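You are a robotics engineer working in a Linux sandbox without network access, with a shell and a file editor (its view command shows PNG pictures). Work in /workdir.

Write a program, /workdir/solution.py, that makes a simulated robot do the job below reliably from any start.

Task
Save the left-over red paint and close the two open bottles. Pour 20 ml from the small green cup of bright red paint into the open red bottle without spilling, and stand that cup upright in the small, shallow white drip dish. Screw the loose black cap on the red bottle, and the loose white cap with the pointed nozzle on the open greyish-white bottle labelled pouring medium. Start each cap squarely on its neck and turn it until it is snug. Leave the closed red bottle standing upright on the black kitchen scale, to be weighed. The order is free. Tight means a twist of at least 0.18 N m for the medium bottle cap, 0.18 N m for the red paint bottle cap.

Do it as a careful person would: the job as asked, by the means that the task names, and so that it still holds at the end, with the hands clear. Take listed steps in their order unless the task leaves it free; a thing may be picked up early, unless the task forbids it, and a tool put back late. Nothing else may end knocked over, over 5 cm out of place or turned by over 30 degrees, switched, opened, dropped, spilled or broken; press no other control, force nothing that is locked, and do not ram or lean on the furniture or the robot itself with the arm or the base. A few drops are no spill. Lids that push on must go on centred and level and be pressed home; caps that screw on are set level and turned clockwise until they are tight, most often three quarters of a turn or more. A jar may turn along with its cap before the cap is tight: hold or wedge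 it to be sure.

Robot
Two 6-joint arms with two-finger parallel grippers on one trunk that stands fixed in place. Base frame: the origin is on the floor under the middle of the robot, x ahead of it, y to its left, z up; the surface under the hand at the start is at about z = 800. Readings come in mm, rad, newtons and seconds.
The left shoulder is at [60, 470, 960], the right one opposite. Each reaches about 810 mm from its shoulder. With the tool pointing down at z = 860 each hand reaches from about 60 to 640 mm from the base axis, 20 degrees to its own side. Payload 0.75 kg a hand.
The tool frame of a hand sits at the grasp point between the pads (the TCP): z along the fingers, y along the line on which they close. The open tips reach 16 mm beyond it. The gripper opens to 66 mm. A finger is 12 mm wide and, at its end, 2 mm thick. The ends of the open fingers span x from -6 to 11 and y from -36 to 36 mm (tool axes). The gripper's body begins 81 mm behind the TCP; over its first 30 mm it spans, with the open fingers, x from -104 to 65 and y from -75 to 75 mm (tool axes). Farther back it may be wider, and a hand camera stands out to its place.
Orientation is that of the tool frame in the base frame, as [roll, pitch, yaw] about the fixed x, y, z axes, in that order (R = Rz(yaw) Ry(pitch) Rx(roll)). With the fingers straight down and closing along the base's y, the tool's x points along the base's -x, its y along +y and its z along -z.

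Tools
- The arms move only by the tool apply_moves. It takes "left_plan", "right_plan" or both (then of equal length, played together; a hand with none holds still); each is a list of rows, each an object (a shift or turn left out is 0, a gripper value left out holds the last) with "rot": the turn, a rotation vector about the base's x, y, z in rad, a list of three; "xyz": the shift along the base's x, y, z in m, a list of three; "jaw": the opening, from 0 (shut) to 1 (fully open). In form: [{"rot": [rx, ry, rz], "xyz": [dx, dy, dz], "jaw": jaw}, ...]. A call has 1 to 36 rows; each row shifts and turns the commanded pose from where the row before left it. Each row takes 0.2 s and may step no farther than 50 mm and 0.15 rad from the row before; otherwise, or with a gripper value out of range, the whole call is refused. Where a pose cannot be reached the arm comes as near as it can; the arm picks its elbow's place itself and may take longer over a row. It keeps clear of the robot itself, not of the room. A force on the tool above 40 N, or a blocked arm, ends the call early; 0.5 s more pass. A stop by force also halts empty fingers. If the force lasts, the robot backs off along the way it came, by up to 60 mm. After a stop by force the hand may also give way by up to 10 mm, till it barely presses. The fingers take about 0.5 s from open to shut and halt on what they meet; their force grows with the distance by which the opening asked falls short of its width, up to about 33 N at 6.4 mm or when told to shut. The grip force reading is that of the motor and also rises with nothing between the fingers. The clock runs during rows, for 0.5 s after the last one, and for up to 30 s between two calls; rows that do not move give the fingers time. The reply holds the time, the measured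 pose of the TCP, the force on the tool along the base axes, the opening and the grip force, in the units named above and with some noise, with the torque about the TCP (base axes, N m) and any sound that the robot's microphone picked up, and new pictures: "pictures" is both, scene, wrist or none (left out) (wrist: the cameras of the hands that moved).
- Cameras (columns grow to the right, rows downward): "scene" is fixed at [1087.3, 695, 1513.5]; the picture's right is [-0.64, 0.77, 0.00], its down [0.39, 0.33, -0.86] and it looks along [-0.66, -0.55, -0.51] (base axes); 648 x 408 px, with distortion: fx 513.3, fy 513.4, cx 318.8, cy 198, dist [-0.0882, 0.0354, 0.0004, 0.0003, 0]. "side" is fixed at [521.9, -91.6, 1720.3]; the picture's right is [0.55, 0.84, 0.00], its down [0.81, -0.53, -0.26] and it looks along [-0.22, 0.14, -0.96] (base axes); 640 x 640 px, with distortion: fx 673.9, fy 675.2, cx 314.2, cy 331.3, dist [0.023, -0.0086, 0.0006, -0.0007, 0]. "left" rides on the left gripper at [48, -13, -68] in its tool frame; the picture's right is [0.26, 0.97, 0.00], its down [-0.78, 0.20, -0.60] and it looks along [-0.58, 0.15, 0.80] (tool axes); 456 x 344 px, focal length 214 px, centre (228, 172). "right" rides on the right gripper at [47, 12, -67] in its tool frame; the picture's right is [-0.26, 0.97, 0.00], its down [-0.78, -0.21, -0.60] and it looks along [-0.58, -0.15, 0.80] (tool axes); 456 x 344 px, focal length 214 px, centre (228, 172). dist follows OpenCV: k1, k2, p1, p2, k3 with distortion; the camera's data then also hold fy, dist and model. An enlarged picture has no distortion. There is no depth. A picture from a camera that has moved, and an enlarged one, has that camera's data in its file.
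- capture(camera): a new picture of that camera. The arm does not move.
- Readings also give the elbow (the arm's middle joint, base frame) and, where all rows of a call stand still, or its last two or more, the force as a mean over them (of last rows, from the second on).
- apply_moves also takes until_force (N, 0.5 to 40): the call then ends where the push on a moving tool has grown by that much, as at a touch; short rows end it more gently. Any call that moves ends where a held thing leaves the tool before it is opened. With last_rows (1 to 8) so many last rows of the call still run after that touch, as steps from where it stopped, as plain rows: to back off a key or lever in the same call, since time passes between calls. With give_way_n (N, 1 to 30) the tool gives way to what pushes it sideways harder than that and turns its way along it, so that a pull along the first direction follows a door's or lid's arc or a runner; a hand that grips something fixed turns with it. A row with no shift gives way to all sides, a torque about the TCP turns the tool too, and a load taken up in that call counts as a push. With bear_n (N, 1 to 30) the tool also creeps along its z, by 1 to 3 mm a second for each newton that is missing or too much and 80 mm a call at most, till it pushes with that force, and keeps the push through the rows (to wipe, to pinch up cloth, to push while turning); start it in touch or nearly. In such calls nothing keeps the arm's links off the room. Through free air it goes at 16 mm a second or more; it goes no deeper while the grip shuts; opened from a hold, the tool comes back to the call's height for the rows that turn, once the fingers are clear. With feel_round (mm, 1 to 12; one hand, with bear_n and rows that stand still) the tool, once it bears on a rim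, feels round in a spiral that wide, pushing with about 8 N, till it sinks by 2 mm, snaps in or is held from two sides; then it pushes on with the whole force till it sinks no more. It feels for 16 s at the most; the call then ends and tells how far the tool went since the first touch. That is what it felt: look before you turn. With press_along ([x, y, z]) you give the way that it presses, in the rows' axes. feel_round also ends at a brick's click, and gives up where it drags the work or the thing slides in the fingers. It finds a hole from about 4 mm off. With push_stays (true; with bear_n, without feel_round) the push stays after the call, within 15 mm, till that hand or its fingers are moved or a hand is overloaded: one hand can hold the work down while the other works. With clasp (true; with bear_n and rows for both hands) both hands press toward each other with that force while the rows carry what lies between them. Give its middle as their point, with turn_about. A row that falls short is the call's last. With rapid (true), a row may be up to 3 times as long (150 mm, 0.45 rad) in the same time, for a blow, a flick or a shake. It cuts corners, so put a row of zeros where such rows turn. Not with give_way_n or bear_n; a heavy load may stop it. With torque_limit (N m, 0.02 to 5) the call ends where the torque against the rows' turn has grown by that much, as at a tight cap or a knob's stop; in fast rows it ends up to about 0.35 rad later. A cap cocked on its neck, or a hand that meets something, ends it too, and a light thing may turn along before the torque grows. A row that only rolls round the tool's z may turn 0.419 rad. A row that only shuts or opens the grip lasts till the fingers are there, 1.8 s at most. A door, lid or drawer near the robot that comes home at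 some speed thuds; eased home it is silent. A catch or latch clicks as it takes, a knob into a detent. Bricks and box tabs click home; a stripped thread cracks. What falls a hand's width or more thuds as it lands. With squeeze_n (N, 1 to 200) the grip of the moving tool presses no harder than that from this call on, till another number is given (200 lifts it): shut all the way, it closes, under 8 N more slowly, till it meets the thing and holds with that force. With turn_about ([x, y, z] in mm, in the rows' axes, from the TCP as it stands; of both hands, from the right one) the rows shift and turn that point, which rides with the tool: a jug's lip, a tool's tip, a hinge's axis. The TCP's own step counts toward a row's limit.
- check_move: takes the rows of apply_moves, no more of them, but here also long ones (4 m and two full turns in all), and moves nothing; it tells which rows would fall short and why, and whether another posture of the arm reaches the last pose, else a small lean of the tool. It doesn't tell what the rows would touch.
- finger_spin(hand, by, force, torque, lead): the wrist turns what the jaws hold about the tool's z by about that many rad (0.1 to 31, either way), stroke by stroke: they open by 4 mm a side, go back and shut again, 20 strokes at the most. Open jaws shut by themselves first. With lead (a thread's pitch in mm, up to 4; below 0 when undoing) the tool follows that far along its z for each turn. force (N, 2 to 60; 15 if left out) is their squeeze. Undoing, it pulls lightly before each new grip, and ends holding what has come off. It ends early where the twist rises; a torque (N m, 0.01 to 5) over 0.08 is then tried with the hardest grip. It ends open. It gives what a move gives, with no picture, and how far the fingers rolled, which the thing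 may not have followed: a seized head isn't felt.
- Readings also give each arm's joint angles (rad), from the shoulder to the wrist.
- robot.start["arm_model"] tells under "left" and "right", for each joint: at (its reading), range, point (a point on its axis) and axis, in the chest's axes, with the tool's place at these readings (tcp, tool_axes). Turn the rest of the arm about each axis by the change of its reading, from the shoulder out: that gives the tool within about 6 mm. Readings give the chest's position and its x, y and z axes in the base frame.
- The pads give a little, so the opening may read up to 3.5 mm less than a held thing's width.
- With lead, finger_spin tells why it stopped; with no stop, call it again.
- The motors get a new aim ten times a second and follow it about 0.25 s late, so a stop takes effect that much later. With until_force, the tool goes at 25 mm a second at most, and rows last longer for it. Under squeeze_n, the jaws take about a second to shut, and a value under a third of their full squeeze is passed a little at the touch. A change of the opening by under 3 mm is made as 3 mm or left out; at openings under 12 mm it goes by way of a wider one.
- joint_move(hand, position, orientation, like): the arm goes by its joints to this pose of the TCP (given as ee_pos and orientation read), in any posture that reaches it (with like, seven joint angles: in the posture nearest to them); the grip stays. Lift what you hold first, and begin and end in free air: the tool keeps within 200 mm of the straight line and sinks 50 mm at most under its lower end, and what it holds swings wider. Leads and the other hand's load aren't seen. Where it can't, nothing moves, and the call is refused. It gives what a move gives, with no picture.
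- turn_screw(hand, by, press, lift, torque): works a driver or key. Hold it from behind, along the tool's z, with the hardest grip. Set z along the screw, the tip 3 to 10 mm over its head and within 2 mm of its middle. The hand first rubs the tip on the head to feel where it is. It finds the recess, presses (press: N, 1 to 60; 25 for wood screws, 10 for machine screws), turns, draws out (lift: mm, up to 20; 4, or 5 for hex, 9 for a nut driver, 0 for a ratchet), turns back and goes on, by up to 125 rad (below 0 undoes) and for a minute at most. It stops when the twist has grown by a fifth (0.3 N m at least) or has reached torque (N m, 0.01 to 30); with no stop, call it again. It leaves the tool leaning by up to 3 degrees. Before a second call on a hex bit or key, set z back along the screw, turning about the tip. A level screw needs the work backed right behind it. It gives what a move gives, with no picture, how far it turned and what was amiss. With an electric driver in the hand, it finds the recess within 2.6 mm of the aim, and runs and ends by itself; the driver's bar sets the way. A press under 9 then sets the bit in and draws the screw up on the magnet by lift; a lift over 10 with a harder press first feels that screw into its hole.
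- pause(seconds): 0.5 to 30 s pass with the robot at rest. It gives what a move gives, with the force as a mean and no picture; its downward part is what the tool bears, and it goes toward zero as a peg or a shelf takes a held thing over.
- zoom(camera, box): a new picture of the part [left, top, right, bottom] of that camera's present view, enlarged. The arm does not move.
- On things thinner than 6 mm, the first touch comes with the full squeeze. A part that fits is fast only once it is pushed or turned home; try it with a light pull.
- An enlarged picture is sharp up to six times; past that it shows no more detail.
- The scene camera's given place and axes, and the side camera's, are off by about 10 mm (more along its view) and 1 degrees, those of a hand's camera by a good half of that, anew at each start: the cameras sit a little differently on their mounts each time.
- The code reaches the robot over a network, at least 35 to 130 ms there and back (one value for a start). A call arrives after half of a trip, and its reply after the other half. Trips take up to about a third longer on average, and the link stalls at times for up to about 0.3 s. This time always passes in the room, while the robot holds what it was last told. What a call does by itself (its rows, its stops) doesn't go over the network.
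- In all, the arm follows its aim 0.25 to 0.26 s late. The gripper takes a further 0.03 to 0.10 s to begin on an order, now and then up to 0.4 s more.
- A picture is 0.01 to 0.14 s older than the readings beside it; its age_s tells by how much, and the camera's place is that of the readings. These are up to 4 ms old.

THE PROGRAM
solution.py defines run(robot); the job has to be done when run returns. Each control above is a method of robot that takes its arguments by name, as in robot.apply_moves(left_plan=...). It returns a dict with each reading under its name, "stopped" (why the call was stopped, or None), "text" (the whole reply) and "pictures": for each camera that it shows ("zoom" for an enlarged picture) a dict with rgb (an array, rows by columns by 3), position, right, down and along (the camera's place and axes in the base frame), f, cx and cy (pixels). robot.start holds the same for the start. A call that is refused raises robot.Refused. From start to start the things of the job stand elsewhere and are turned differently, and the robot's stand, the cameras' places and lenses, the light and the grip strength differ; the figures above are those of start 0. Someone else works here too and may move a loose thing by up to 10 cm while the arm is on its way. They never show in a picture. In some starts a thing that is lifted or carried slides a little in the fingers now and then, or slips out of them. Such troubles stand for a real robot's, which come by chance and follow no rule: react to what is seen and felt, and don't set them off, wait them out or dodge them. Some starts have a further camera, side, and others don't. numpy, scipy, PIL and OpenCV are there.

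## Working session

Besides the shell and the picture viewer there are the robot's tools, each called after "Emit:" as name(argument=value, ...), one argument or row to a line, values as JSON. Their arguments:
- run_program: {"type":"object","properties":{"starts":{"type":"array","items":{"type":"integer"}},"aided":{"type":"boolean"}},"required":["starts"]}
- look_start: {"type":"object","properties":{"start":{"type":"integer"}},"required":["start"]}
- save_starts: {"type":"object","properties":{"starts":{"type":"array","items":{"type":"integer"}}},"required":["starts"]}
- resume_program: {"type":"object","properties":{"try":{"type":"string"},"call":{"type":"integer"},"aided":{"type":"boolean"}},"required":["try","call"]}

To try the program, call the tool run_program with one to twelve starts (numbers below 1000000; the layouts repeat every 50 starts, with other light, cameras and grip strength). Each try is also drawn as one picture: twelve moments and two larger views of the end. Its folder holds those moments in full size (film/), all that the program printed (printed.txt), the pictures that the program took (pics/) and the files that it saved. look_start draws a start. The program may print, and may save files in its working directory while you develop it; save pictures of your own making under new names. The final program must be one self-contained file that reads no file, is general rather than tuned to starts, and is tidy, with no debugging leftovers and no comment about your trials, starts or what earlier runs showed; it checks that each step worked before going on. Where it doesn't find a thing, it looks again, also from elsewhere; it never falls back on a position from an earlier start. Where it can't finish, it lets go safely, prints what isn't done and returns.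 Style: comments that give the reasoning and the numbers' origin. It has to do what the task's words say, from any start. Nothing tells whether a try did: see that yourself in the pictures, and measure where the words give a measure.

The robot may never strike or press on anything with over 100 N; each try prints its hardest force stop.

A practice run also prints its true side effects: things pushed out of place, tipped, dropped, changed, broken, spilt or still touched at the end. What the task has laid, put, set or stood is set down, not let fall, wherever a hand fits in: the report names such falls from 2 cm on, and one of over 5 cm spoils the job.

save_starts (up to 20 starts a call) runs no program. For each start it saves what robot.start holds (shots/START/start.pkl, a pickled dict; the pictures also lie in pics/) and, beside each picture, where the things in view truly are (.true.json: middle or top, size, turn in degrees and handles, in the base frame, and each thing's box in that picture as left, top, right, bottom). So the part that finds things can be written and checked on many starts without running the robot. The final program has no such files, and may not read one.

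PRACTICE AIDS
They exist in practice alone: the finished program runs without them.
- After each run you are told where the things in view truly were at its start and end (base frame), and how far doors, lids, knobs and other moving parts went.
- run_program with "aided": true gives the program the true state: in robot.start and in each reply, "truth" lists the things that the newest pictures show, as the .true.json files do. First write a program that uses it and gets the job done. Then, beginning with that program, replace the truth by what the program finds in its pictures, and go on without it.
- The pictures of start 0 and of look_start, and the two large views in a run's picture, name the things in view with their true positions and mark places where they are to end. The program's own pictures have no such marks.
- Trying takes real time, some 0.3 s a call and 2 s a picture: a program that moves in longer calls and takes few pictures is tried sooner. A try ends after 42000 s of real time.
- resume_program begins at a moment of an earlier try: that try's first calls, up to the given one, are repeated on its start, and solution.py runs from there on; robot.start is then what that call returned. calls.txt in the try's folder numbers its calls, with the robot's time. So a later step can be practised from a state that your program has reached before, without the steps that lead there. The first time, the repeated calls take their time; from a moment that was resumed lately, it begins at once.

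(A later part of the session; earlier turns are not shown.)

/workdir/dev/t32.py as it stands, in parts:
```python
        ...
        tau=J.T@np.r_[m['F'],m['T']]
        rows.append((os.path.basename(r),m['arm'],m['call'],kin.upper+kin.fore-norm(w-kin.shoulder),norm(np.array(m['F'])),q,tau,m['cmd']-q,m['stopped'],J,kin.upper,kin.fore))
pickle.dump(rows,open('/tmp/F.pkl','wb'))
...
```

```bash
cd /workdir/dev; sed -i "s/m\['cmd'\]-q/m.get('cmd',q)-q/" t32.py; python3 t32.py
```

```text
(np.float64(305.8896859980736), np.float64(299.9402940586675))
0 10 9 [32. 35. 36. 37.]
10 15 43 [29. 35. 37. 37.]
15 20 120 [28. 35. 38. 38.]
20 25 189 [28. 34. 38. 38.]
25 30 266 [21. 32. 34. 35.]
30 40 755 [20. 30. 33. 36.]
40 50 659 [16. 28. 31. 35.]
50 60 656 [16. 27. 30. 38.]
60 80 885 [12. 24. 28. 29.]
80 100 1325 [13. 22. 33. 37.]
100 150 1597 [13. 20. 23. 26.]
150 500 3939 [ 9. 16. 19. 32.]
024_start0 left 33 slack 23 F 36 tau [-0.14 -2.8  -7.55 -0.07 -6.49 -0.02] lag [0. 0. 0. 0. 0. 0.] 
024_start0 left 90 slack 19 F 32 tau [ 1.69  4.02  7.32 -0.26  5.98 -0.03] lag [0. 0. 0. 0. 0. 0.] 
024_start0 left 92 slack 24 F 35 tau [-1.5  -1.8  -6.89  0.04 -6.5   0.06] lag [0. 0. 0. 0. 0. 0.] 
024_start0 right 384 slack 24 F 32 tau [-0.59 -3.89 -7.58  0.1  -5.8  -0.04] lag [0. 0. 0. 0. 0. 0.] 
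024_start0 left 539 slack 58 F 34 tau [  0.23 -15.06  -4.62  -0.37   1.12  -0.57] lag [0. 0. 0. 0. 0. 0.] 
024_start0 left 540 slack 58 F 37 tau [  0.12 -18.24  -6.97  -0.36   0.58  -0.7 ] lag [0. 0. 0. 0. 0. 0.] 
024_start0 left 541 slack 58 F 38 tau [ -0.41 -20.85  -9.24  -0.26  -0.43  -0.72] lag [0. 0. 0. 0. 0. 0.] 
024_start0 left 542 slack 56 F 18 tau [-0.94 -3.24 -5.3   0.19 -2.81 -0.07] lag [0. 0. 0. 0. 0. 0.] STOP
026_start0 left 39 slack 31 F 33 tau [-0.23 -2.06 -7.12 -0.14 -5.99 -0.03] lag [ -3. -45.  -2.   0.  -3.   3.] 
026_start0 right 289 slack 20 F 32 tau [1.07 4.03 7.26 0.14 5.53 0.07] lag [ -4.  -0. -25.   2.   9.  -8.] 
026_start0 right 303 slack 27 F 34 tau [-0.39 -1.97 -7.1   0.14 -6.26  0.08] lag [ -4. -46. -11.  -2.   2.  -1.] 
026_start0 right 305 slack 28 F 34 tau [ 0.01 -2.34 -7.42  0.25 -6.34 -0.05] lag [ -4. -39. -22.  -0.   8.   4.] 
026_start0 right 322 slack 16 F 33 tau [ 0.35  3.49  6.8  -0.07  5.63  0.02] lag [ -1.   9. -47.   4.  22.  -3.] 
026_start0 right 336 slack 24 F 35 tau [-0.85 -2.83 -7.64 -0.15 -6.48 -0.05] lag [  0. -37. -28.   3.  14.   0.] 
026_start0 right 362 slack 17 F 32 tau [ 0.54  3.54  6.9  -0.17  5.62  0.05] lag [ -0.  12. -57.   2.  29.   2.] 
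026_start0 right 366 slack 17 F 32 tau [-0.21  3.47  6.8  -0.28  5.62 -0.03] lag [ -2.   9. -51.   3.  29.   3.] 
026_start0 right 376 slack 20 F 32 tau [0.95 3.27 6.9  0.15 5.64 0.05] lag [ -3.   6. -40.   4.  21.   1.] 
026_start0 right 379 slack 23 F 37 tau [-1.4  -2.39 -7.54 -0.14 -6.72  0.01] lag [  2. -41. -27.   1.  12.   6.] 
026_start0 right 380 slack 24 F 34 tau [-0.62 -1.92 -7.1   0.12 -6.75 -0.01] lag [  2. -38. -33.   1.  22.   7.] 
026_start0 right 386 slack 28 F 34 tau [-0.13 -2.26 -7.26  0.16 -6.23  0.05] lag [ -4. -39. -28.  -1.  13.   1.] 
026_start0 right 388 slack 28 F 33 tau [ 0.32 -2.46 -7.3   0.34 -6.16 -0.05] lag [ -4. -36. -32.   0.  17.  12.] 
028_start0 left 38 slack 31 F 33 tau [-0.35 -2.   -7.22 -0.06 -6.15 -0.03] lag [  3. -47.  -0.  -3.  -1.   3.] 
028_start0 right 290 slack 26 F 35 tau [-0.81 -2.12 -7.21 -0.01 -6.31  0.03] lag [ -3. -57.  14.   4. -13.  -5.] 
028_start0 right 302 slack 16 F 33 tau [ 0.55  3.83  7.07 -0.05  5.77  0.05] lag [  0.  -7. -14.  -0.   3.   8.] 
028_start7 left 293 slack 8 F 32 tau [-1.3   4.26  6.5  -0.47  5.57 -0.03] lag [  4.  -5. -19.  -1.   6.   8.] 
028_start7 left 331 slack 14 F 33 tau [ 1.33  3.    6.22  0.03  5.14 -0.05] lag [ -4. -10. -19.   4.   9.  -1.] 
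028_start7 right 572 slack 35 F 33 tau [-0.02 -2.32 -7.42  0.01 -5.95  0.05] lag [ -4. -48.   4.  -3.  -9.  -6.] 
029_start60 left 163 slack 12 F 32 tau [0.09 3.66 6.63 0.08 5.73 0.03] lag [  5. -12.  -4.  -1.   0.   1.] 
029_start60 right 329 slack 24 F 34 tau [ 0.84 -2.69 -7.21  0.12 -6.16  0.03] lag [ -1. -42. -11.  -0.   3.  -1.] 
029_start61 left 184 slack 14 F 32 tau [ 0.43  3.85  6.87  0.09  5.79 -0.  ] lag [  2. -13.  -8.  -4.   1.   4.] 
029_start61 left 186 slack 16 F 38 tau [-0.06 -2.33 -6.99 -0.04 -6.57 -0.02] lag [  0. -61.  10.  -1. -10.   1.] 
029_start61 right 321 slack 18 F 34 tau [0.17 4.21 7.72 0.2  6.25 0.05] lag [ -7. -17.   6.   0.  -9.  -7.] 
029_start61 right 325 slack 23 F 36 tau [-0.01 -3.1  -7.85 -0.17 -6.73 -0.05] lag [  1. -49.  -2.  -0.  -1.   2.] 
029_start61 right 327 slack 25 F 35 tau [-0.25 -2.62 -7.51 -0.09 -6.53 -0.04] lag [  1. -48.   1.  -5.  -3.   2.] 
029_start61 right 328 slack 25 F 34 tau [-0.   -2.69 -7.44 -0.03 -6.37 -0.03] lag [  0. -46.  -7.  -2.   3.   1.] 
029_start63 left 238 slack 34 F 32 tau [ 1.14 -0.23 -5.39  0.05 -4.31 -0.06] lag [ -4. -54.  -2.   4.  -8.  -8.] 
029_start63 left 239 slack 34 F 32 tau [ 0.24 -0.09 -5.34  0.07 -4.26  0.08] lag [ -3. -52.  -6.  -1.  -5.  -0.] 
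029_start63 right 587 slack 32 F 33 tau [ 0.2  -2.05 -7.09  0.31 -5.94 -0.04] lag [ -4. -43.  -7.   4.  -4.   2.] 
029_start64 right 269 slack 18 F 36 tau [-0.19 -2.96 -7.45  0.24 -6.69 -0.02] lag [ -1. -62.  27.  -0. -23.  -0.] 
029_start64 right 270 slack 19 F 38 tau [-0.86 -3.28 -8.04 -0.   -7.11  0.  ] lag [ -1. -59.  17.  -3. -17.   1.] 
029_start64 right 271 slack 24 F 37 tau [-0.24 -2.35 -7.66  0.19 -6.92  0.  ] lag [ -0. -54.  12.  -1. -10.   1.] 
029_start64 right 272 slack 24 F 35 tau [-0.58 -2.42 -7.37  0.1  -6.53 -0.01] lag [ -1. -52.   9.  -0.  -7.   1.] 
029_start64 right 278 slack 26 F 33 tau [-0.48  3.71  7.69 -0.44  5.96 -0.05] lag [  0. -22.  -3.   0.   1.  17.] 
029_start64 right 399 slack 29 F 32 tau [0.96 3.71 7.69 0.01 5.7  0.  ] lag [ -4.  -5. -20.   1.   7.  -2.] 
029_start64 right 401 slack 34 F 33 tau [-0.51 -2.48 -7.56  0.11 -6.08  0.02] lag [ -2. -46.  -8.   1.   4.  -4.] 
029_start64 right 408 slack 21 F 33 tau [ 0.82  3.96  7.32 -0.04  5.55  0.  ] lag [-13.  -9. -93. -15.  41.   0.] 
029_start64 right 431 slack 37 F 33 tau [-0.47 -2.48 -7.59  0.09 -5.97 -0.  ] lag [-14. -67. -36. -12.   8.  -0.] 
029_start64 right 434 slack 38 F 32 tau [-0.02 -2.22 -7.45  0.18 -5.97 -0.  ] lag [-15. -62. -51. -14.  18.   0.] 
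029_start64 right 443 slack 11 F 36 tau [-0.07  4.29  7.25 -0.12  6.16 -0.03] lag [-13.  -6. -86. -16.  34.  10.] 
029_start65 right 270 slack 27 F 32 tau [-0.63 -2.2  -6.93 -0.03 -5.98 -0.06] lag [  2. -46. -10.   1.   4.   1.] 
033_start66 left 180 slack 40 F 35 tau [ 0.09 -1.5  -7.38  0.1  -5.94 -0.06] lag [ -3. -46. -23.   2.  11.   3.] 
033_start67 right 284 slack 23 F 33 tau [ 0.61 -2.59 -7.02  0.1  -6.11  0.05] lag [ -3. -49.   5.   6.  -6.  -2.] 
033_start67 right 486 slack 26 F 32 tau [ 0.3  -2.52 -7.08 -0.08 -6.08  0.06] lag [ -1. -45.  -3.   0.   2.  -5.] 
033_start69 right 308 slack 14 F 34 tau [ 0.38  3.89  7.23 -0.04  6.1   0.04] lag [ -1. -10. -15.  -3.   2.  17.] 
033_start69 right 626 slack 15 F 32 tau [0.44 3.97 6.96 0.02 5.62 0.02] lag [  1.  -8. -22.  -2.   9.  14.] 
033_start69 right 645 slack 26 F 34 tau [ 0.4  -2.58 -7.39  0.17 -6.23  0.02] lag [ -2. -50.   6.   3.  -8.  -4.] 
033_start69 right 647 slack 26 F 33 tau [-0.05 -2.43 -7.02 -0.01 -5.92 -0.04] lag [ -1. -46.   3.   1.  -4.   1.] 
033_start70 left 177 slack 31 F 33 tau [-1.74  3.38  7.86  0.35  6.24 -0.01] lag [ -2. -10. -13.  -2.   6.  -4.] 
033_start71 left 164 slack 12 F 35 tau [-0.36  5.05  8.   -0.18  6.66  0.01] lag [ -4.   2. -33.   1.   6.  -6.] 
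033_start71 right 305 slack 16 F 36 tau [0.31 4.52 8.01 0.18 6.5  0.02] lag [ -1.   1. -28.  -1.  15.   6.] 
033_start71 right 308 slack 16 F 35 tau [-0.1   4.55  7.93  0.02  6.39  0.03] lag [ -1.   0. -26.  -2.  14.   2.] 
033_start71 right 309 slack 18 F 38 tau [ 0.1  -3.98 -8.18 -0.22 -6.9  -0.01] lag [  5. -53.  12.  -0.  -8.   2.] 
033_start71 right 310 slack 19 F 34 tau [ 0.76 -2.56 -6.93  0.05 -6.26 -0.03] lag [  6. -49.   3.  -2.  -2.   4.] 
033_start71 right 311 slack 22 F 38 tau [ 0.05 -3.1  -8.14 -0.17 -7.11  0.05] lag [  6. -47.  -2.  -2.   0.   3.] 
033_start71 right 312 slack 22 F 37 tau [ 0.34 -2.5  -7.73 -0.03 -6.98 -0.  ] lag [  6. -45.  -7.  -3.   5.   3.] 
033_start71 right 324 slack 12 F 36 tau [-0.52  4.79  7.79 -0.12  6.48 -0.03] lag [  2.  -4. -33.   2.  12.  38.] 
033_start71 right 454 slack 43 F 33 tau [ 0.55 -2.51 -7.84  0.   -5.97 -0.02] lag [ -1. -40.  -4.   2.  -1.  -1.] 
033_start71 right 471 slack 18 F 36 tau [-0.44  3.91  7.66  0.    6.16 -0.01] lag [ -2. -11. -16.   6.  -2.  19.] 
033_start72 right 398 slack 25 F 33 tau [-0.44 -2.64 -7.26 -0.17 -6.13 -0.05] lag [  4. -51.   6.   3. -10.   8.] 
033_start72 right 399 slack 29 F 32 tau [-0.35 -1.71 -6.73 -0.08 -5.93 -0.03] lag [  3. -45.  -0.   6.  -6.   2.] 
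033_start73 left 84 slack 27 F 34 tau [ 5.55  0.14 -5.04 -0.05 -6.44 -0.03] lag [ -1. -56.   3.  -6.  -2.   3.] 
033_start73 left 186 slack 15 F 34 tau [-1.61  1.68  5.42  0.08  4.94 -0.05] lag [ -2.  -6. -19.   5.   2.  -3.] 
036_start70 left 179 slack 29 F 33 tau [-2.08  3.82  7.94  0.14  6.19 -0.03] lag [  4.  -5. -15.   0.  -2.  -2.] 
036_start70 left 217 slack 86 F 33 tau [ -0.72 -14.67 -12.    -1.09  -2.28   0.01] lag [ 5. 31. 17. 15. -8. -1.] 
036_start70 left 220 slack 85 F 5 tau [ 0.56 -0.17  0.87  0.12  0.61 -0.03] lag [0. 0. 0. 0. 0. 0.] STOP
036_start70 left 236 slack 91 F 35 tau [  1.58 -15.77 -13.19   0.66  -2.87   0.13] lag [-14.  56.  17. -10.  -4.  -5.] 
036_start70 left 237 slack 92 F 34 tau [ -1.32 -15.03 -12.97  -0.93  -3.     0.07] lag [ 9. 57. 17. 12.  2. -4.] 
036_start70 left 263 slack 91 F 33 tau [ -0.9  -15.68 -10.79  -0.79  -0.89   0.2 ] lag [  5.  58.  27.   7. -17. -11.] 
036_start70 left 281 slack 93 F 36 tau [ -0.56 -16.29 -12.96  -0.65  -2.29   0.05] lag [  1.  58.  24.   5. -12.  -3.] 
036_start70 left 282 slack 94 F 37 tau [  0.15 -16.64 -13.56  -0.49  -2.62   0.1 ] lag [ -3.  59.  21.   8.  -7. -11.] 
036_start70 left 286 slack 93 F 35 tau [ -0.84 -16.19 -13.15  -0.7   -2.91   0.04] lag [ 2. 57. 23.  3. -2.  1.] 
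036_start70 left 287 slack 93 F 33 tau [ -0.52 -15.44 -12.67  -1.1   -2.77   0.14] lag [  1.  58.  21.  14.   1. -13.] 
036_start70 left 303 slack 91 F 35 tau [  0.11 -16.15 -12.04  -0.57  -1.64   0.08] lag [ -3.  57.  24.  12. -10. -11.] 
036_start70 left 309 slack 91 F 33 tau [ -0.32 -15.48 -11.97  -0.69  -2.06   0.12] lag [  2.  56.  25.   9. -10. -12.] 
036_start70 left 321 slack 93 F 36 tau [  0.41 -14.34 -14.28   0.12  -4.53  -0.02] lag [-4. 47. 32. -1.  1.  3.] 
036_start70 left 325 slack 93 F 37 tau [  0.28 -15.97 -13.96  -0.1   -3.35   0.07] lag [-4. 53. 30. -1. -6. -9.] 
036_start70 left 326 slack 94 F 37 tau [  0.08 -16.1  -13.86  -0.64  -3.14   0.1 ] lag [ -5.  57.  25.  10.  -5. -12.] 
036_start70 left 327 slack 94 F 36 tau [  0.53 -15.75 -13.36  -0.45  -2.89   0.1 ] lag [ -5.  57.  23.  11.  -2. -14.] 
036_start70 left 329 slack 94 F 32 tau [ -1.   -15.11 -11.83  -0.2   -2.19  -0.05] lag [-0. 56. 24.  1. -5.  5.] 
036_start72 left 317 slack 23 F 35 tau [-0.3  -2.65 -7.45 -0.01 -6.56  0.04] lag [ -4. -50.   5.   2.  -7.  -4.] 
036_start74 left 50 slack 42 F 33 tau [-0.28  0.13 -6.   -0.02 -5.08 -0.02] lag [ -0. -53.  -6.  -4.  -2.   5.] 
036_start74 left 164 slack 22 F 33 tau [-1.22  3.92  7.51  0.09  5.85  0.03] lag [ -3.  -5. -20.  -4.   3.  -2.] 
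036_start74 left 210 slack 28 F 32 tau [-0.23  4.84  8.19 -0.03  5.68  0.  ] lag [  6. -12. -19.  -0.   6.   1.] 
036_start74 left 231 slack 18 F 32 tau [ 0.28  3.85  7.21 -0.    5.77  0.  ] lag [  2.  -4. -26.   1.  18.   6.] 
036_start74 right 450 slack 33 F 33 tau [-0.33 -1.75 -7.12 -0.33 -6.08 -0.05] lag [  1. -46.  -0.   5.  -3.   5.] 
036_start75 right 373 slack 19 F 33 tau [ 0.04 -2.62 -6.9  -0.06 -6.14 -0.03] lag [  1. -46.  -1.  -0.  -5.  -1.] 
036_start76 left 342 slack 25 F 32 tau [ 0.34 -2.34 -6.9   0.07 -5.97  0.01] lag [ -3. -49.   1.   5.  -3.  -7.] 
036_start76 right 469 slack 26 F 33 tau [ 0.3  -2.14 -7.    0.04 -6.15  0.03] lag [ -4. -64.  37.   7. -24.  -2.] 
036_start76 right 470 slack 28 F 33 tau [ 0.22 -2.53 -7.33  0.02 -6.17  0.04] lag [ -4. -59.  28.   9. -15.   1.] 
036_start76 right 472 slack 32 F 32 tau [ 0.27 -2.58 -7.37  0.21 -5.96  0.01] lag [ -2. -51.  15.  -2. -12.  -3.] 
036_start76 right 486 slack 12 F 33 tau [-0.24  4.19  7.02 -0.21  5.89 -0.05] lag [ -0. -19.  -0.  -2.  -0.   7.] 
037_start77 right 394 slack 46 F 32 tau [ 0.3  -1.71 -7.49 -0.11 -5.97 -0.06] lag [  3. -51.   6.  -1.  -7.   4.] 
037_start77 right 471 slack 26 F 33 tau [-0.27  4.15  8.01  0.12  6.03 -0.02] lag [ -4.  -1. -21.   3.   7.   2.] 
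037_start77 right 524 slack 37 F 34 tau [ 0.28 -1.74 -7.48 -0.03 -6.29 -0.01] lag [ -1. -56.  12.  -4.  -9.  -5.] 
037_start77 right 533 slack 29 F 33 tau [-0.51  3.52  7.83  0.13  6.05  0.01] lag [ 1. -7. -8. -1. -2.  3.] 
037_start77 right 752 slack 29 F 33 tau [-1.31  4.01  8.08 -0.2   6.02  0.02] lag [  2.   4. -33.  -1.  13.  -7.] 
037_start77 right 758 slack 17 F 37 tau [0.43 4.35 8.09 0.34 6.67 0.  ] lag [ -1.   1. -28.  -7.   7.  -3.] 
037_start77 right 759 slack 17 F 33 tau [-0.89  3.7   7.53 -0.05  6.8  -0.07] lag [  3.   1. -26.  -3.   0.   3.] 
037_start77 right 762 slack 20 F 36 tau [ 0.55 -2.99 -7.59 -0.01 -6.69  0.03] lag [ -4. -45.  -3.   1.  -4.  -6.] 
037_start77 right 763 slack 22 F 38 tau [ 1.01 -2.93 -8.15  0.29 -7.2   0.04] lag [ -3. -41. -18.  -3.   7.  -2.] 
037_start77 right 766 slack 21 F 33 tau [ 0.32 -9.59 -9.85 -0.05 -4.98 -0.  ] lag [ -3.   1. -10.  -3.   5.  -3.] 
037_start77 right 771 slack 14 F 37 tau [-0.79  4.48  7.99 -0.05  6.72 -0.08] lag [  3.  -3. -18.  -0.   9.   4.] 
037_start77 right 772 slack 10 F 37 tau [-0.4   4.43  7.55  0.16  6.66 -0.  ] lag [  2. -13.   1.   1.  -4.   3.] 
037_start77 right 773 slack 13 F 36 tau [0.17 4.34 7.63 0.29 6.48 0.04] lag [0. 0. 0. 0. 0. 0.] STOP
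037_start77 right 774 slack 14 F 27 tau [-0.58  4.09  6.2   0.04  4.8   0.01] lag [0. 0. 0. 0. 0. 0.] STOP
037_start78 left 156 slack 27 F 34 tau [-0.58  4.64  8.48 -0.2   6.32  0.04] lag [ -1.  -5. -20.  -1.   3.  -2.] 
037_start78 right 277 slack 19 F 35 tau [1.33 4.33 7.93 0.2  6.31 0.03] lag [ -2.   2. -33.   3.  14.  -1.] 
037_start78 right 281 slack 23 F 33 tau [-0.83 -2.52 -7.04  0.02 -6.17 -0.06] lag [  3. -40. -15.   1.   8.   4.] 
037_start78 right 284 slack 24 F 34 tau [ -0.34 -10.27 -10.29   0.12  -4.97   0.09] lag [ -3.  10. -14.   5.  11.  -2.] 
037_start78 right 300 slack 26 F 33 tau [ 0.91  3.59  7.76 -0.11  6.09  0.06] lag [ -4.   4. -32.   5.  18.  -7.] 
037_start78 right 301 slack 24 F 33 tau [ 1.16  4.44  8.05 -0.07  6.01  0.05] lag [ -2.  -0. -27.   4.  12.  -3.] 
037_start78 right 302 slack 24 F 33 tau [ 0.99  0.29  5.9  -0.01  6.22  0.02] lag [ -2.  -3. -20.   4.   7.  -2.] 
037_start79 left 209 slack 26 F 32 tau [ 0.1   4.05  7.89 -0.1   6.13  0.01] lag [  6.  -7. -14.  -6.  -4.  11.] 
037_start79 left 378 slack 34 F 32 tau [0.3  3.59 7.93 0.06 5.85 0.01] lag [  1.  -6. -17.  -5.  -2.   8.] 
037_start79 left 386 slack 30 F 32 tau [ 0.05  4.06  7.98  0.1   5.86 -0.02] lag [  2. -18.   5.  -0. -13.   5.] 
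037_start79 left 389 slack 33 F 35 tau [-0.29 -1.26 -7.04 -0.06 -6.06  0.03] lag [ -1. -55.   7.   5. -11.  -5.] 
037_start79 right 598 slack 21 F 32 tau [ 0.57  3.98  7.36 -0.11  5.7   0.02] lag [ -3. -19.   7.   2.  -6.  -1.] 
037_start79 right 600 slack 24 F 35 tau [-0.97 -3.03 -7.76 -0.06 -6.53  0.04] lag [  2. -55.  13.   0. -12.   1.] 
037_start79 right 618 slack 16 F 33 tau [0.98 3.71 7.05 0.06 5.82 0.02] lag [  1.  -9. -14.   1.   3.  15.] 
037_start79 left 629 slack 15 F 34 tau [-0.84  4.51  7.57 -0.13  6.12  0.  ] lag [  3. -16.  -1.  -3.  -4.  -4.] 
037_start79 left 634 slack 22 F 36 tau [ 0.78 -3.13 -7.8   0.23 -6.72  0.03] lag [ -2. -52.  11.   1. -10.  -3.] 
037_start79 left 636 slack 23 F 34 tau [ 1.01 -3.02 -7.54  0.14 -6.44 -0.01] lag [ -2. -45.  -3.   0.   0.  -4.] 
037_start79 left 662 slack 210 F 32 tau [ -0.09 -10.93  -9.61  -0.13  -0.29   0.15] lag [ -3.  29.  18.   9.  -9. -12.] 
037_start79 right 775 slack 17 F 33 tau [0.51 4.02 7.15 0.08 5.58 0.  ] lag [  5. -17.  -7.   3.  -3.  28.] 
037_start80 left 74 slack 9 F 34 tau [-0.32  4.5   7.11  0.01  6.18  0.01] lag [ -2.  12. -50.   2.  21.  -1.] 
038_start70 right 281 slack 24 F 33 tau [-0.51 -2.22 -6.91 -0.15 -6.07  0.02] lag [ -3. -41. -17.   2.   7.   1.] 
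038_start81 left 181 slack 10 F 35 tau [ 1.56  4.34  7.22 -0.02  6.56 -0.01] lag [  6.   5. -36.  -5.  12.  11.] 
038_start81 left 225 slack 46 F 33 tau [-0.11 -1.1  -7.26 -0.09 -6.11 -0.04] lag [  2. -49. -10.  -1.  -1.   4.] 
038_start81 right 287 slack 28 F 34 tau [0.45 4.33 8.16 0.35 5.89 0.02] lag [ -3.  -3. -18.   0.  -1.  -4.] 
038_start81 right 288 slack 31 F 36 tau [-0.62 -2.55 -7.89 -0.26 -6.51  0.05] lag [ -2. -50.   4.   1. -12.  -7.] 
038_start81 right 290 slack 34 F 33 tau [ 0.21 -2.52 -7.56 -0.08 -6.04 -0.05] lag [ -3. -40. -10.   2.  -1.   3.] 
038_start81 right 305 slack 30 F 33 tau [-0.39  3.62  7.79 -0.08  5.79 -0.02] lag [ -0.  -5. -36.   3.   9.  -2.] 
038_start81 left 328 slack 28 F 34 tau [ 0.35 -2.09 -7.29  0.1  -6.36 -0.02] lag [ -5. -43. -10.   5.   3.  -0.] 
038_start82 right 276 slack 22 F 33 tau [-0.01  4.31  7.86  0.07  6.    0.02] lag [ -6.  -1. -25.   4.  10.  -6.] 
038_start82 right 280 slack 24 F 35 tau [-0.3  -2.82 -7.6  -0.07 -6.49  0.03] lag [  1. -43.  -6.   1.   0.  -5.] 
038_start82 right 286 slack 17 F 35 tau [ 0.39  4.23  7.71  0.29  6.28 -0.  ] lag [ -1. -10. -11.   1.   6.   4.] 
038_start82 right 287 slack 13 F 34 tau [-0.24  4.36  7.4   0.02  6.16 -0.04] lag [ -1.  -6. -17.   1.   7.   2.] 
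038_start82 right 288 slack 33 F 32 tau [ 0.06 -2.61 -7.43  0.07 -5.89 -0.02] lag [  4. -42.  -7.   1.   3.   1.] 
038_start82 right 296 slack 18 F 34 tau [0.31 4.25 7.7  0.24 6.13 0.01] lag [ -4.  -3. -23.   2.   8.  -7.] 
038_start82 right 297 slack 20 F 35 tau [ 0.44 -3.34 -7.59  0.12 -6.47  0.05] lag [ -3. -47.   5.   1.  -6.  -1.] 
038_start82 right 298 slack 21 F 36 tau [-0.32 -3.37 -7.89 -0.16 -6.72 -0.03] lag [  3. -48.  -1.   2.  -3.   4.] 
038_start82 right 299 slack 22 F 34 tau [-0.44 -3.18 -7.51 -0.2  -6.31 -0.03] lag [  3. -52.  13.   3. -14.   7.] 
038_start82 right 312 slack 12 F 35 tau [0.24 4.18 7.37 0.14 6.33 0.  ] lag [  1. -20.  -1.   1. -10.  25.] 
038_start82 left 332 slack 31 F 34 tau [ 0.65 -2.06 -7.3   0.24 -6.22 -0.02] lag [ -5. -50.   4.   3.  -8.  -4.] 
038_start82 left 334 slack 33 F 33 tau [-0.18 -2.62 -7.61 -0.29 -6.14 -0.01] lag [  0. -47.  -1.   7.  -3.  -4.] 
038_start83 left 92 slack 15 F 33 tau [-0.54  4.56  7.56  0.25  6.18  0.03] lag [ -3.   6. -45.  -4.  21.   3.] 
038_start83 left 269 slack 35 F 33 tau [ 0.23 -0.16 -5.54  0.   -4.45 -0.  ] lag [ -3. -61.  12.   5. -14.  -8.] 
038_start83 left 304 slack 38 F 32 tau [-0.26 -0.95 -6.76  0.19 -6.01 -0.01] lag [ -1. -56.  -4.   3.  -0.  -1.] 
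038_start83 left 403 slack 17 F 33 tau [ 0.35  3.64  7.03 -0.03  5.86 -0.02] lag [  3.   1. -28.  -2.   9.  -1.] 
038_start83 left 414 slack 23 F 36 tau [-0.3  -2.49 -7.56  0.19 -6.7   0.02] lag [  1. -51.   1.   2.  -5.   0.] 
038_start83 left 415 slack 22 F 36 tau [-0.45 -2.33 -7.27 -0.05 -6.57 -0.01] lag [ -0. -45. -10.   3.   5.   0.] 
038_start84 left 163 slack 17 F 34 tau [-0.65  4.25  7.66  0.12  6.19  0.01] lag [ -3.   7. -41.   1.  15.  -7.] 
038_start85 left 84 slack 11 F 36 tau [-2.23  4.3   7.5   0.12  6.87  0.05] lag [ -2.  -5. -20.   3.   6.  -4.] 
038_start85 left 163 slack 22 F 34 tau [-0.13  4.52  8.3   0.39  6.59  0.03] lag [ -1. -13.  -2.  -2.  -8.  -5.] 
038_start85 left 164 slack 18 F 33 tau [-0.95  4.59  8.02  0.3   6.72  0.03] lag [ -1. -10. -11.   0.  -7.   0.] 
038_start85 left 175 slack 16 F 35 tau [-1.    4.31  7.79  0.31  6.5   0.1 ] lag [ -1. -19.   8.   2. -13.  -5.] 
038_start85 left 183 slack 25 F 33 tau [ 0.32 -1.56 -6.72 -0.34 -6.49 -0.06] lag [  4. -60.  16.  -3.  -6.   4.] 
044_start77 left 37 slack 29 F 33 tau [-0.06 -0.9  -6.4  -0.05 -5.87  0.  ] lag [  0. -54. -11.  -1.   3.   1.] 
044_start78 left 196 slack 26 F 33 tau [ 0.34  4.72  8.4   0.06  6.23 -0.02] lag [ -3.  -0. -31.   3.  15.  -8.] 
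044_start78 left 197 slack 24 F 32 tau [0.3  4.34 7.88 0.3  6.04 0.05] lag [ -1.  -7. -20.  -5.   7.   2.] 
044_start86 left 161 slack 28 F 33 tau [1.03 3.61 7.76 0.08 5.86 0.01] lag [ -4.  -4. -27.   4.   6.  -3.] 
044_start86 left 166 slack 15 F 36 tau [-0.36  3.07  6.75 -0.06  5.55  0.07] lag [  5.  -6. -22.  -8.  -1.   7.] 
044_start86 left 180 slack 15 F 19 tau [-0.44 -3.22 -4.32 -0.01 -2.95  0.02] lag [0. 0. 0. 0. 0. 0.] STOP
044_start86 left 182 slack 12 F 9 tau [ 0.42  1.55  2.15  0.08  1.61 -0.03] lag [0. 0. 0. 0. 0. 0.] STOP
044_start86 left 183 slack 17 F 37 tau [-0.07  4.07  7.59 -0.03  5.9  -0.  ] lag [0. 0. 0. 0. 0. 0.] STOP
044_start86 left 273 slack 15 F 37 tau [ 1.2   3.36  7.08 -0.11  5.8  -0.05] lag [ -2.   1. -36.   4.  13.  -7.] 
044_start86 left 281 slack 15 F 20 tau [-0.55 -3.96 -4.91 -0.02 -3.23 -0.05] lag [0. 0. 0. 0. 0. 0.] STOP
044_start86 left 284 slack 19 F 36 tau [ 0.65  4.12  7.71 -0.21  5.89 -0.03] lag [0. 0. 0. 0. 0. 0.] STOP
044_start87 right 81 slack 32 F 32 tau [-2.04 -1.6  -7.01  0.11 -6.78  0.06] lag [ -4. -50.   6.   5.   1.  -9.] 
044_start87 right 169 slack 25 F 33 tau [-2.57  3.66  7.55  0.18  6.06  0.  ] lag [  1.  -2. -24.  -5.  10.   2.] 
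044_start87 right 257 slack 24 F 32 tau [-2.66  3.67  7.45  0.14  6.02  0.  ] lag [  4.  -4. -16.  -8.   4.   8.] 
044_start87 right 342 slack 24 F 34 tau [-2.26  4.3   7.94  0.34  6.22 -0.  ] lag [  4.  -5. -16.  -4.   1.   5.] 
044_start87 right 345 slack 33 F 32 tau [-1.82 -1.87 -6.88  0.17 -6.    0.01] lag [ -3. -43.  -6.   4.  -1.  -4.] 
044_start87 right 428 slack 24 F 33 tau [-2.21  3.96  7.69  0.3   6.16 -0.  ] lag [ 3. -9. -9. -5.  0.  4.] 
('024_start0', 'left') [ -1.4 -12.9  -6.9  -0.6  -4.7] [1.5 5.2 6.6 0.4 4.8]
('024_start0', 'right') [-1.  -5.6 -8.  -0.3 -5.3] [1.7 5.3 6.  0.7 5. ]
('026_start0', 'left') [-0.9 -3.8 -5.7 -0.5 -4.4] [1.2 5.6 6.8 0.5 4.9]
('026_start0', 'right') [-1.2 -5.4 -7.4 -0.3 -6.3] [1.2 5.6 6.9 0.5 5.5]
('028_start0', 'left') [-1.  -4.  -5.7 -0.6 -4.3] [1.1 5.1 6.7 0.6 5.1]
('028_start0', 'right') [-0.8 -4.9 -6.9 -0.3 -5.7] [0.8 5.2 6.9 0.3 5.5]
('028_start7', 'left') [-1.1 -3.7 -5.4 -0.3 -4.4] [0.9 5.6 6.6 0.4 5.2]
('028_start7', 'right') [-0.6 -7.  -8.  -0.3 -4.6] [0.7 4.2 7.  0.4 4.6]
('029_start60', 'left') [-1.1 -4.3 -5.1 -0.3 -3.9] [0.7 5.3 6.1 0.5 4.1]
('029_start60', 'right') [-0.8 -6.  -5.8 -0.6 -4.4] [0.8 3.9 7.  0.5 5.3]
('029_start61', 'left') [-1.1 -4.  -4.9 -0.4 -3.6] [1.1 5.1 5.8 0.4 4.4]
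('029_start61', 'right') [-0.7 -6.5 -7.4 -0.3 -6. ] [0.8 4.8 7.1 0.3 5. ]
('029_start63', 'left') [-0.7 -3.5 -5.1 -0.6 -3.8] [1.1 5.4 6.  0.3 4. ]
('029_start63', 'right') [-0.9 -4.1 -6.5 -0.4 -4.6] [0.8 4.1 6.5 0.4 4.9]
('029_start64', 'left') [-1.4 -3.5 -5.7 -0.4 -4.4] [0.7 5.3 5.6 0.5 4.2]
('029_start64', 'right') [-0.7 -6.6 -7.7 -0.4 -6.7] [0.8 4.9 7.7 0.3 5.7]
('029_start65', 'left') [-0.9 -3.3 -4.8 -0.7 -3.7] [1.4 5.1 5.9 0.3 3.9]
('029_start65', 'right') [-0.7 -3.1 -5.9 -0.3 -5. ] [0.8 4.9 6.6 0.4 5. ]
('033_start66', 'left') [-1.2 -3.9 -6.3 -0.5 -4.8] [0.9 5.5 6.9 0.6 5.3]
('033_start66', 'right') [-0.6 -4.7 -6.8 -0.3 -5.1] [0.6 4.7 6.3 0.3 4.8]
('033_start67', 'left') [ -1.5 -11.5  -8.9  -0.3  -4.4] [1.9 6.1 7.  0.8 5.2]
('033_start67', 'right') [-0.8 -3.9 -6.6 -0.3 -5.7] [0.6 4.4 7.2 0.3 5.3]
('033_start68', 'left') [-0.9 -3.8 -5.7 -0.5 -4.3] [1.4 5.6 6.6 0.6 4.5]
('033_start68', 'right') [-0.6 -4.4 -6.3 -0.3 -4.3] [0.6 4.2 5.8 0.3 3.9]
('033_start69', 'left') [-1.2 -4.5 -5.8 -0.8 -3.3] [1.7 5.9 5.9 0.4 4. ]
('033_start69', 'right') [-0.7 -5.2 -7.1 -0.3 -5.6] [0.6 4.3 7.4 0.3 5.5]
('033_start70', 'left') [-1.1 -3.7 -6.5 -0.5 -4.9] [1.3 5.4 7.5 0.4 5.3]
('033_start70', 'right') [-0.6 -1.1 -5.8 -0.1 -4.3] [0.2 2.  5.5 0.2 4.1]
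('033_start71', 'left') [-1.  -4.5 -6.3 -0.5 -4.2] [0.8 5.7 7.  1.  4.5]
('033_start71', 'right') [-0.7 -4.4 -7.8 -0.2 -6.6] [0.7 6.6 7.9 0.3 6.3]
('033_start72', 'left') [-1.3 -3.9 -6.1 -0.5 -4.6] [1.2 5.  6.5 0.6 4.9]
('033_start72', 'right') [-0.7 -3.8 -6.1 -0.3 -4.7] [0.7 5.6 6.4 0.4 4.9]
('033_start73', 'left') [-3.  -4.4 -5.2 -0.4 -4.4] [2.3 5.7 6.5 0.9 4.9]
('033_start73', 'right') [-1.  -6.9 -6.4 -0.3 -4.5] [0.8 4.  6.3 0.4 4.4]
('036_start66', 'left') [-1.7 -4.5 -6.4 -0.6 -4.9] [1.1 5.5 7.3 0.6 5.1]
('036_start66', 'right') [-0.7 -7.  -6.7 -0.3 -5.2] [2.  4.4 6.6 0.7 4.8]
('036_start70', 'left') [ -2.4 -16.1 -13.5  -1.7  -4.4] [1.8 4.8 7.4 0.9 5.5]
('036_start70', 'right') [-0.8 -0.8 -5.  -0.2 -3.6] [0.5 1.  4.9 0.3 3.7]
('036_start72', 'left') [-1.1 -3.4 -6.6 -0.6 -5.4] [1.6 5.4 7.1 0.4 5.6]
('036_start72', 'right') [-0.8 -6.  -6.4 -0.3 -4.9] [0.7 4.5 6.3 0.3 4.5]
('036_start74', 'left') [-1.3 -3.7 -6.3 -0.7 -5.4] [1.7 5.3 7.2 0.8 5.3]
('036_start74', 'right') [-0.7 -4.  -6.6 -0.4 -4.9] [0.5 5.1 7.  0.3 4.9]
('036_start75', 'left') [-1.5 -9.6 -7.2 -0.3 -5.5] [1.  5.2 6.3 0.7 4.9]
('036_start75', 'right') [-0.7 -4.  -6.  -0.2 -4.9] [0.7 4.8 6.7 0.3 5.1]
('036_start76', 'left') [-1.8 -3.5 -6.4 -0.5 -5.2] [1.2 5.4 6.9 0.5 5.1]
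('036_start76', 'right') [-0.7 -3.4 -7.  -0.3 -5.6] [0.7 5.7 7.3 0.3 5.2]
('037_start77', 'left') [-1.2 -5.2 -6.1 -0.4 -5.2] [1.  5.7 5.9 0.4 4.5]
('037_start77', 'right') [-0.9 -7.3 -7.7 -0.4 -5.8] [0.8 4.9 7.8 0.4 6. ]
('037_start78', 'left') [-1.1 -3.4 -7.  -0.8 -5.4] [1.6 5.4 7.7 0.5 5.5]
('037_start78', 'right') [-0.9 -3.7 -6.9 -0.4 -5.2] [1.1 4.6 7.8 0.4 6.1]
('037_start79', 'left') [-1.5 -5.4 -7.  -0.5 -5.3] [1.3 5.2 7.4 0.5 5.7]
('037_start79', 'right') [-0.9 -5.1 -6.9 -0.3 -5.4] [0.7 5.4 7.1 0.3 5.1]
('037_start80', 'left') [-1.  -3.6 -5.5 -0.8 -4.3] [2.  5.6 7.1 0.3 5.4]
('037_start80', 'right') [-0.8 -5.8 -7.  -0.3 -5.5] [0.8 5.2 6.8 0.3 5.2]
('038_start70', 'left') [-1.4 -4.2 -6.4 -1.  -4.8] [1.5 5.5 6.9 1.  4.9]
('038_start70', 'right') [-0.7 -4.3 -6.6 -0.5 -5.2] [0.6 5.4 6.6 0.5 4.8]
('038_start81', 'left') [-1.3 -4.  -6.2 -0.4 -5.1] [1.1 6.  7.2 0.7 5.4]
('038_start81', 'right') [-0.7 -7.6 -8.1 -0.3 -5.3] [0.6 4.7 7.8 0.3 5.7]
('038_start82', 'left') [-1.4 -3.8 -6.4 -0.8 -5.5] [2.  5.4 7.1 0.4 5. ]
('038_start82', 'right') [-0.9 -7.1 -8.  -0.3 -6.3] [0.7 5.9 7.7 0.3 6.1]
('038_start83', 'left') [-1.5 -3.8 -6.7 -0.3 -5.7] [0.9 5.4 7.2 0.6 5.6]
('038_start83', 'right') [-1.7 -3.9 -6.1 -0.3 -4.6] [0.8 3.9 6.6 0.4 4.7]
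('038_start84', 'left') [-1.5 -4.3 -5.4 -0.4 -4.4] [1.9 5.8 6.4 0.7 4.6]
('038_start84', 'right') [-0.8 -5.2 -5.9 -0.3 -4.5] [0.6 4.8 6.  0.3 4.4]
('038_start85', 'left') [-1.4 -3.8 -5.9 -0.7 -4.5] [1.8 6.1 7.7 0.5 6.5]
('038_start85', 'right') [-0.6 -5.8 -7.  -0.4 -4.4] [0.6 4.9 6.9 0.3 4.4]
('044_start77', 'left') [-1.4 -3.7 -5.  -0.4 -4.4] [0.9 5.7 6.3 0.5 5. ]
('044_start77', 'right') [-0.8 -3.7 -6.9 -0.3 -5.4] [0.7 5.4 7.4 0.4 4.9]
('044_start78', 'left') [-1.2 -9.6 -8.5 -0.8 -5.3] [1.9 6.  7.7 0.4 5.6]
('044_start78', 'right') [-1.1 -1.9 -7.2 -0.6 -5.3] [0.6 3.2 7.1 0.5 5.3]
('044_start86', 'left') [-1.1 -3.8 -5.5 -0.6 -3.5] [1.9 6.1 7.6 0.3 5.8]
('044_start86', 'right') [-0.6 -0.6 -5.5 -0.1 -4.3] [0.2 2.8 6.2 0.3 4.8]
('044_start87', 'left') [-0.7 -2.9 -5.4 -0.3 -3.5] [0.6 4.6 6.4 0.3 5.1]
('044_start87', 'right') [-2.5 -1.8 -7.  -0.9 -6.5] [2.  3.9 7.7 0.4 6.1]
```

```bash
cd /workdir; ls; ls dev dev/src; wc -l dev/src/*.py; ls runs | tail -20
```

```text
__pycache__
dev
pics
runs
shots
solution.py
start0
dev:
__pycache__
an1.py
an2.py
base0.py
build.sh
dbg.py
digits.txt
disp.pkl
e1.py
e10.py
e11.py
e12.py
e13.py
e14.py
e15.py
e16.py
e2.py
e3.py
e4.py
e5.py
e6.py
e7.py
e8.py
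e9.py
ed.py
fing.py
lag.py
layouts.py
lib.py
lib_v1.py
loc0.py
loc1.py
lv.py
m1.png
m2.png
m_a.txt
m_b.txt
m_scene.png
m_side.png
mock.py
mock_extra.py
mockall.sh
mont.py
mv.py
mv2.py
noside.py
nt.sh
off.py
pourshow.py
replay.py
show.py
src
src_029
src_037
survey.py
t.py
t10.py
t2.py
t20.py
t21.py
t22.py
t23.py
t24.py
t25.py
t26.py
t27.py
t28.py
t29.py
t3.py
t30.py
t31.py
t32.py
t4.py
t5.py
t6.py
t7.py
t8.py
t9.py
tfind.py
x.py
x0.py

dev/src:
00_head.py
10_geom.py
20_table.py
30_arm.py
40_link.py
50_shape.py
55_things.py
60_find.py
65_scale.py
70_plan.py
80_job.py
    35 dev/src/00_head.py
   119 dev/src/10_geom.py
   142 dev/src/20_table.py
   389 dev/src/30_arm.py
   138 dev/src/40_link.py
   126 dev/src/50_shape.py
    90 dev/src/55_things.py
   260 dev/src/60_find.py
    43 dev/src/65_scale.py
   359 dev/src/70_plan.py
   461 dev/src/80_job.py
  2162 total
036_start76
037_start77
037_start78
037_start79
037_start80
038_start70
038_start81
038_start82
038_start83
038_start84
038_start85
039_start70
040_start70
041_start70
042_start70
043_start70
044_start77
044_start78
044_start86
044_start87
```

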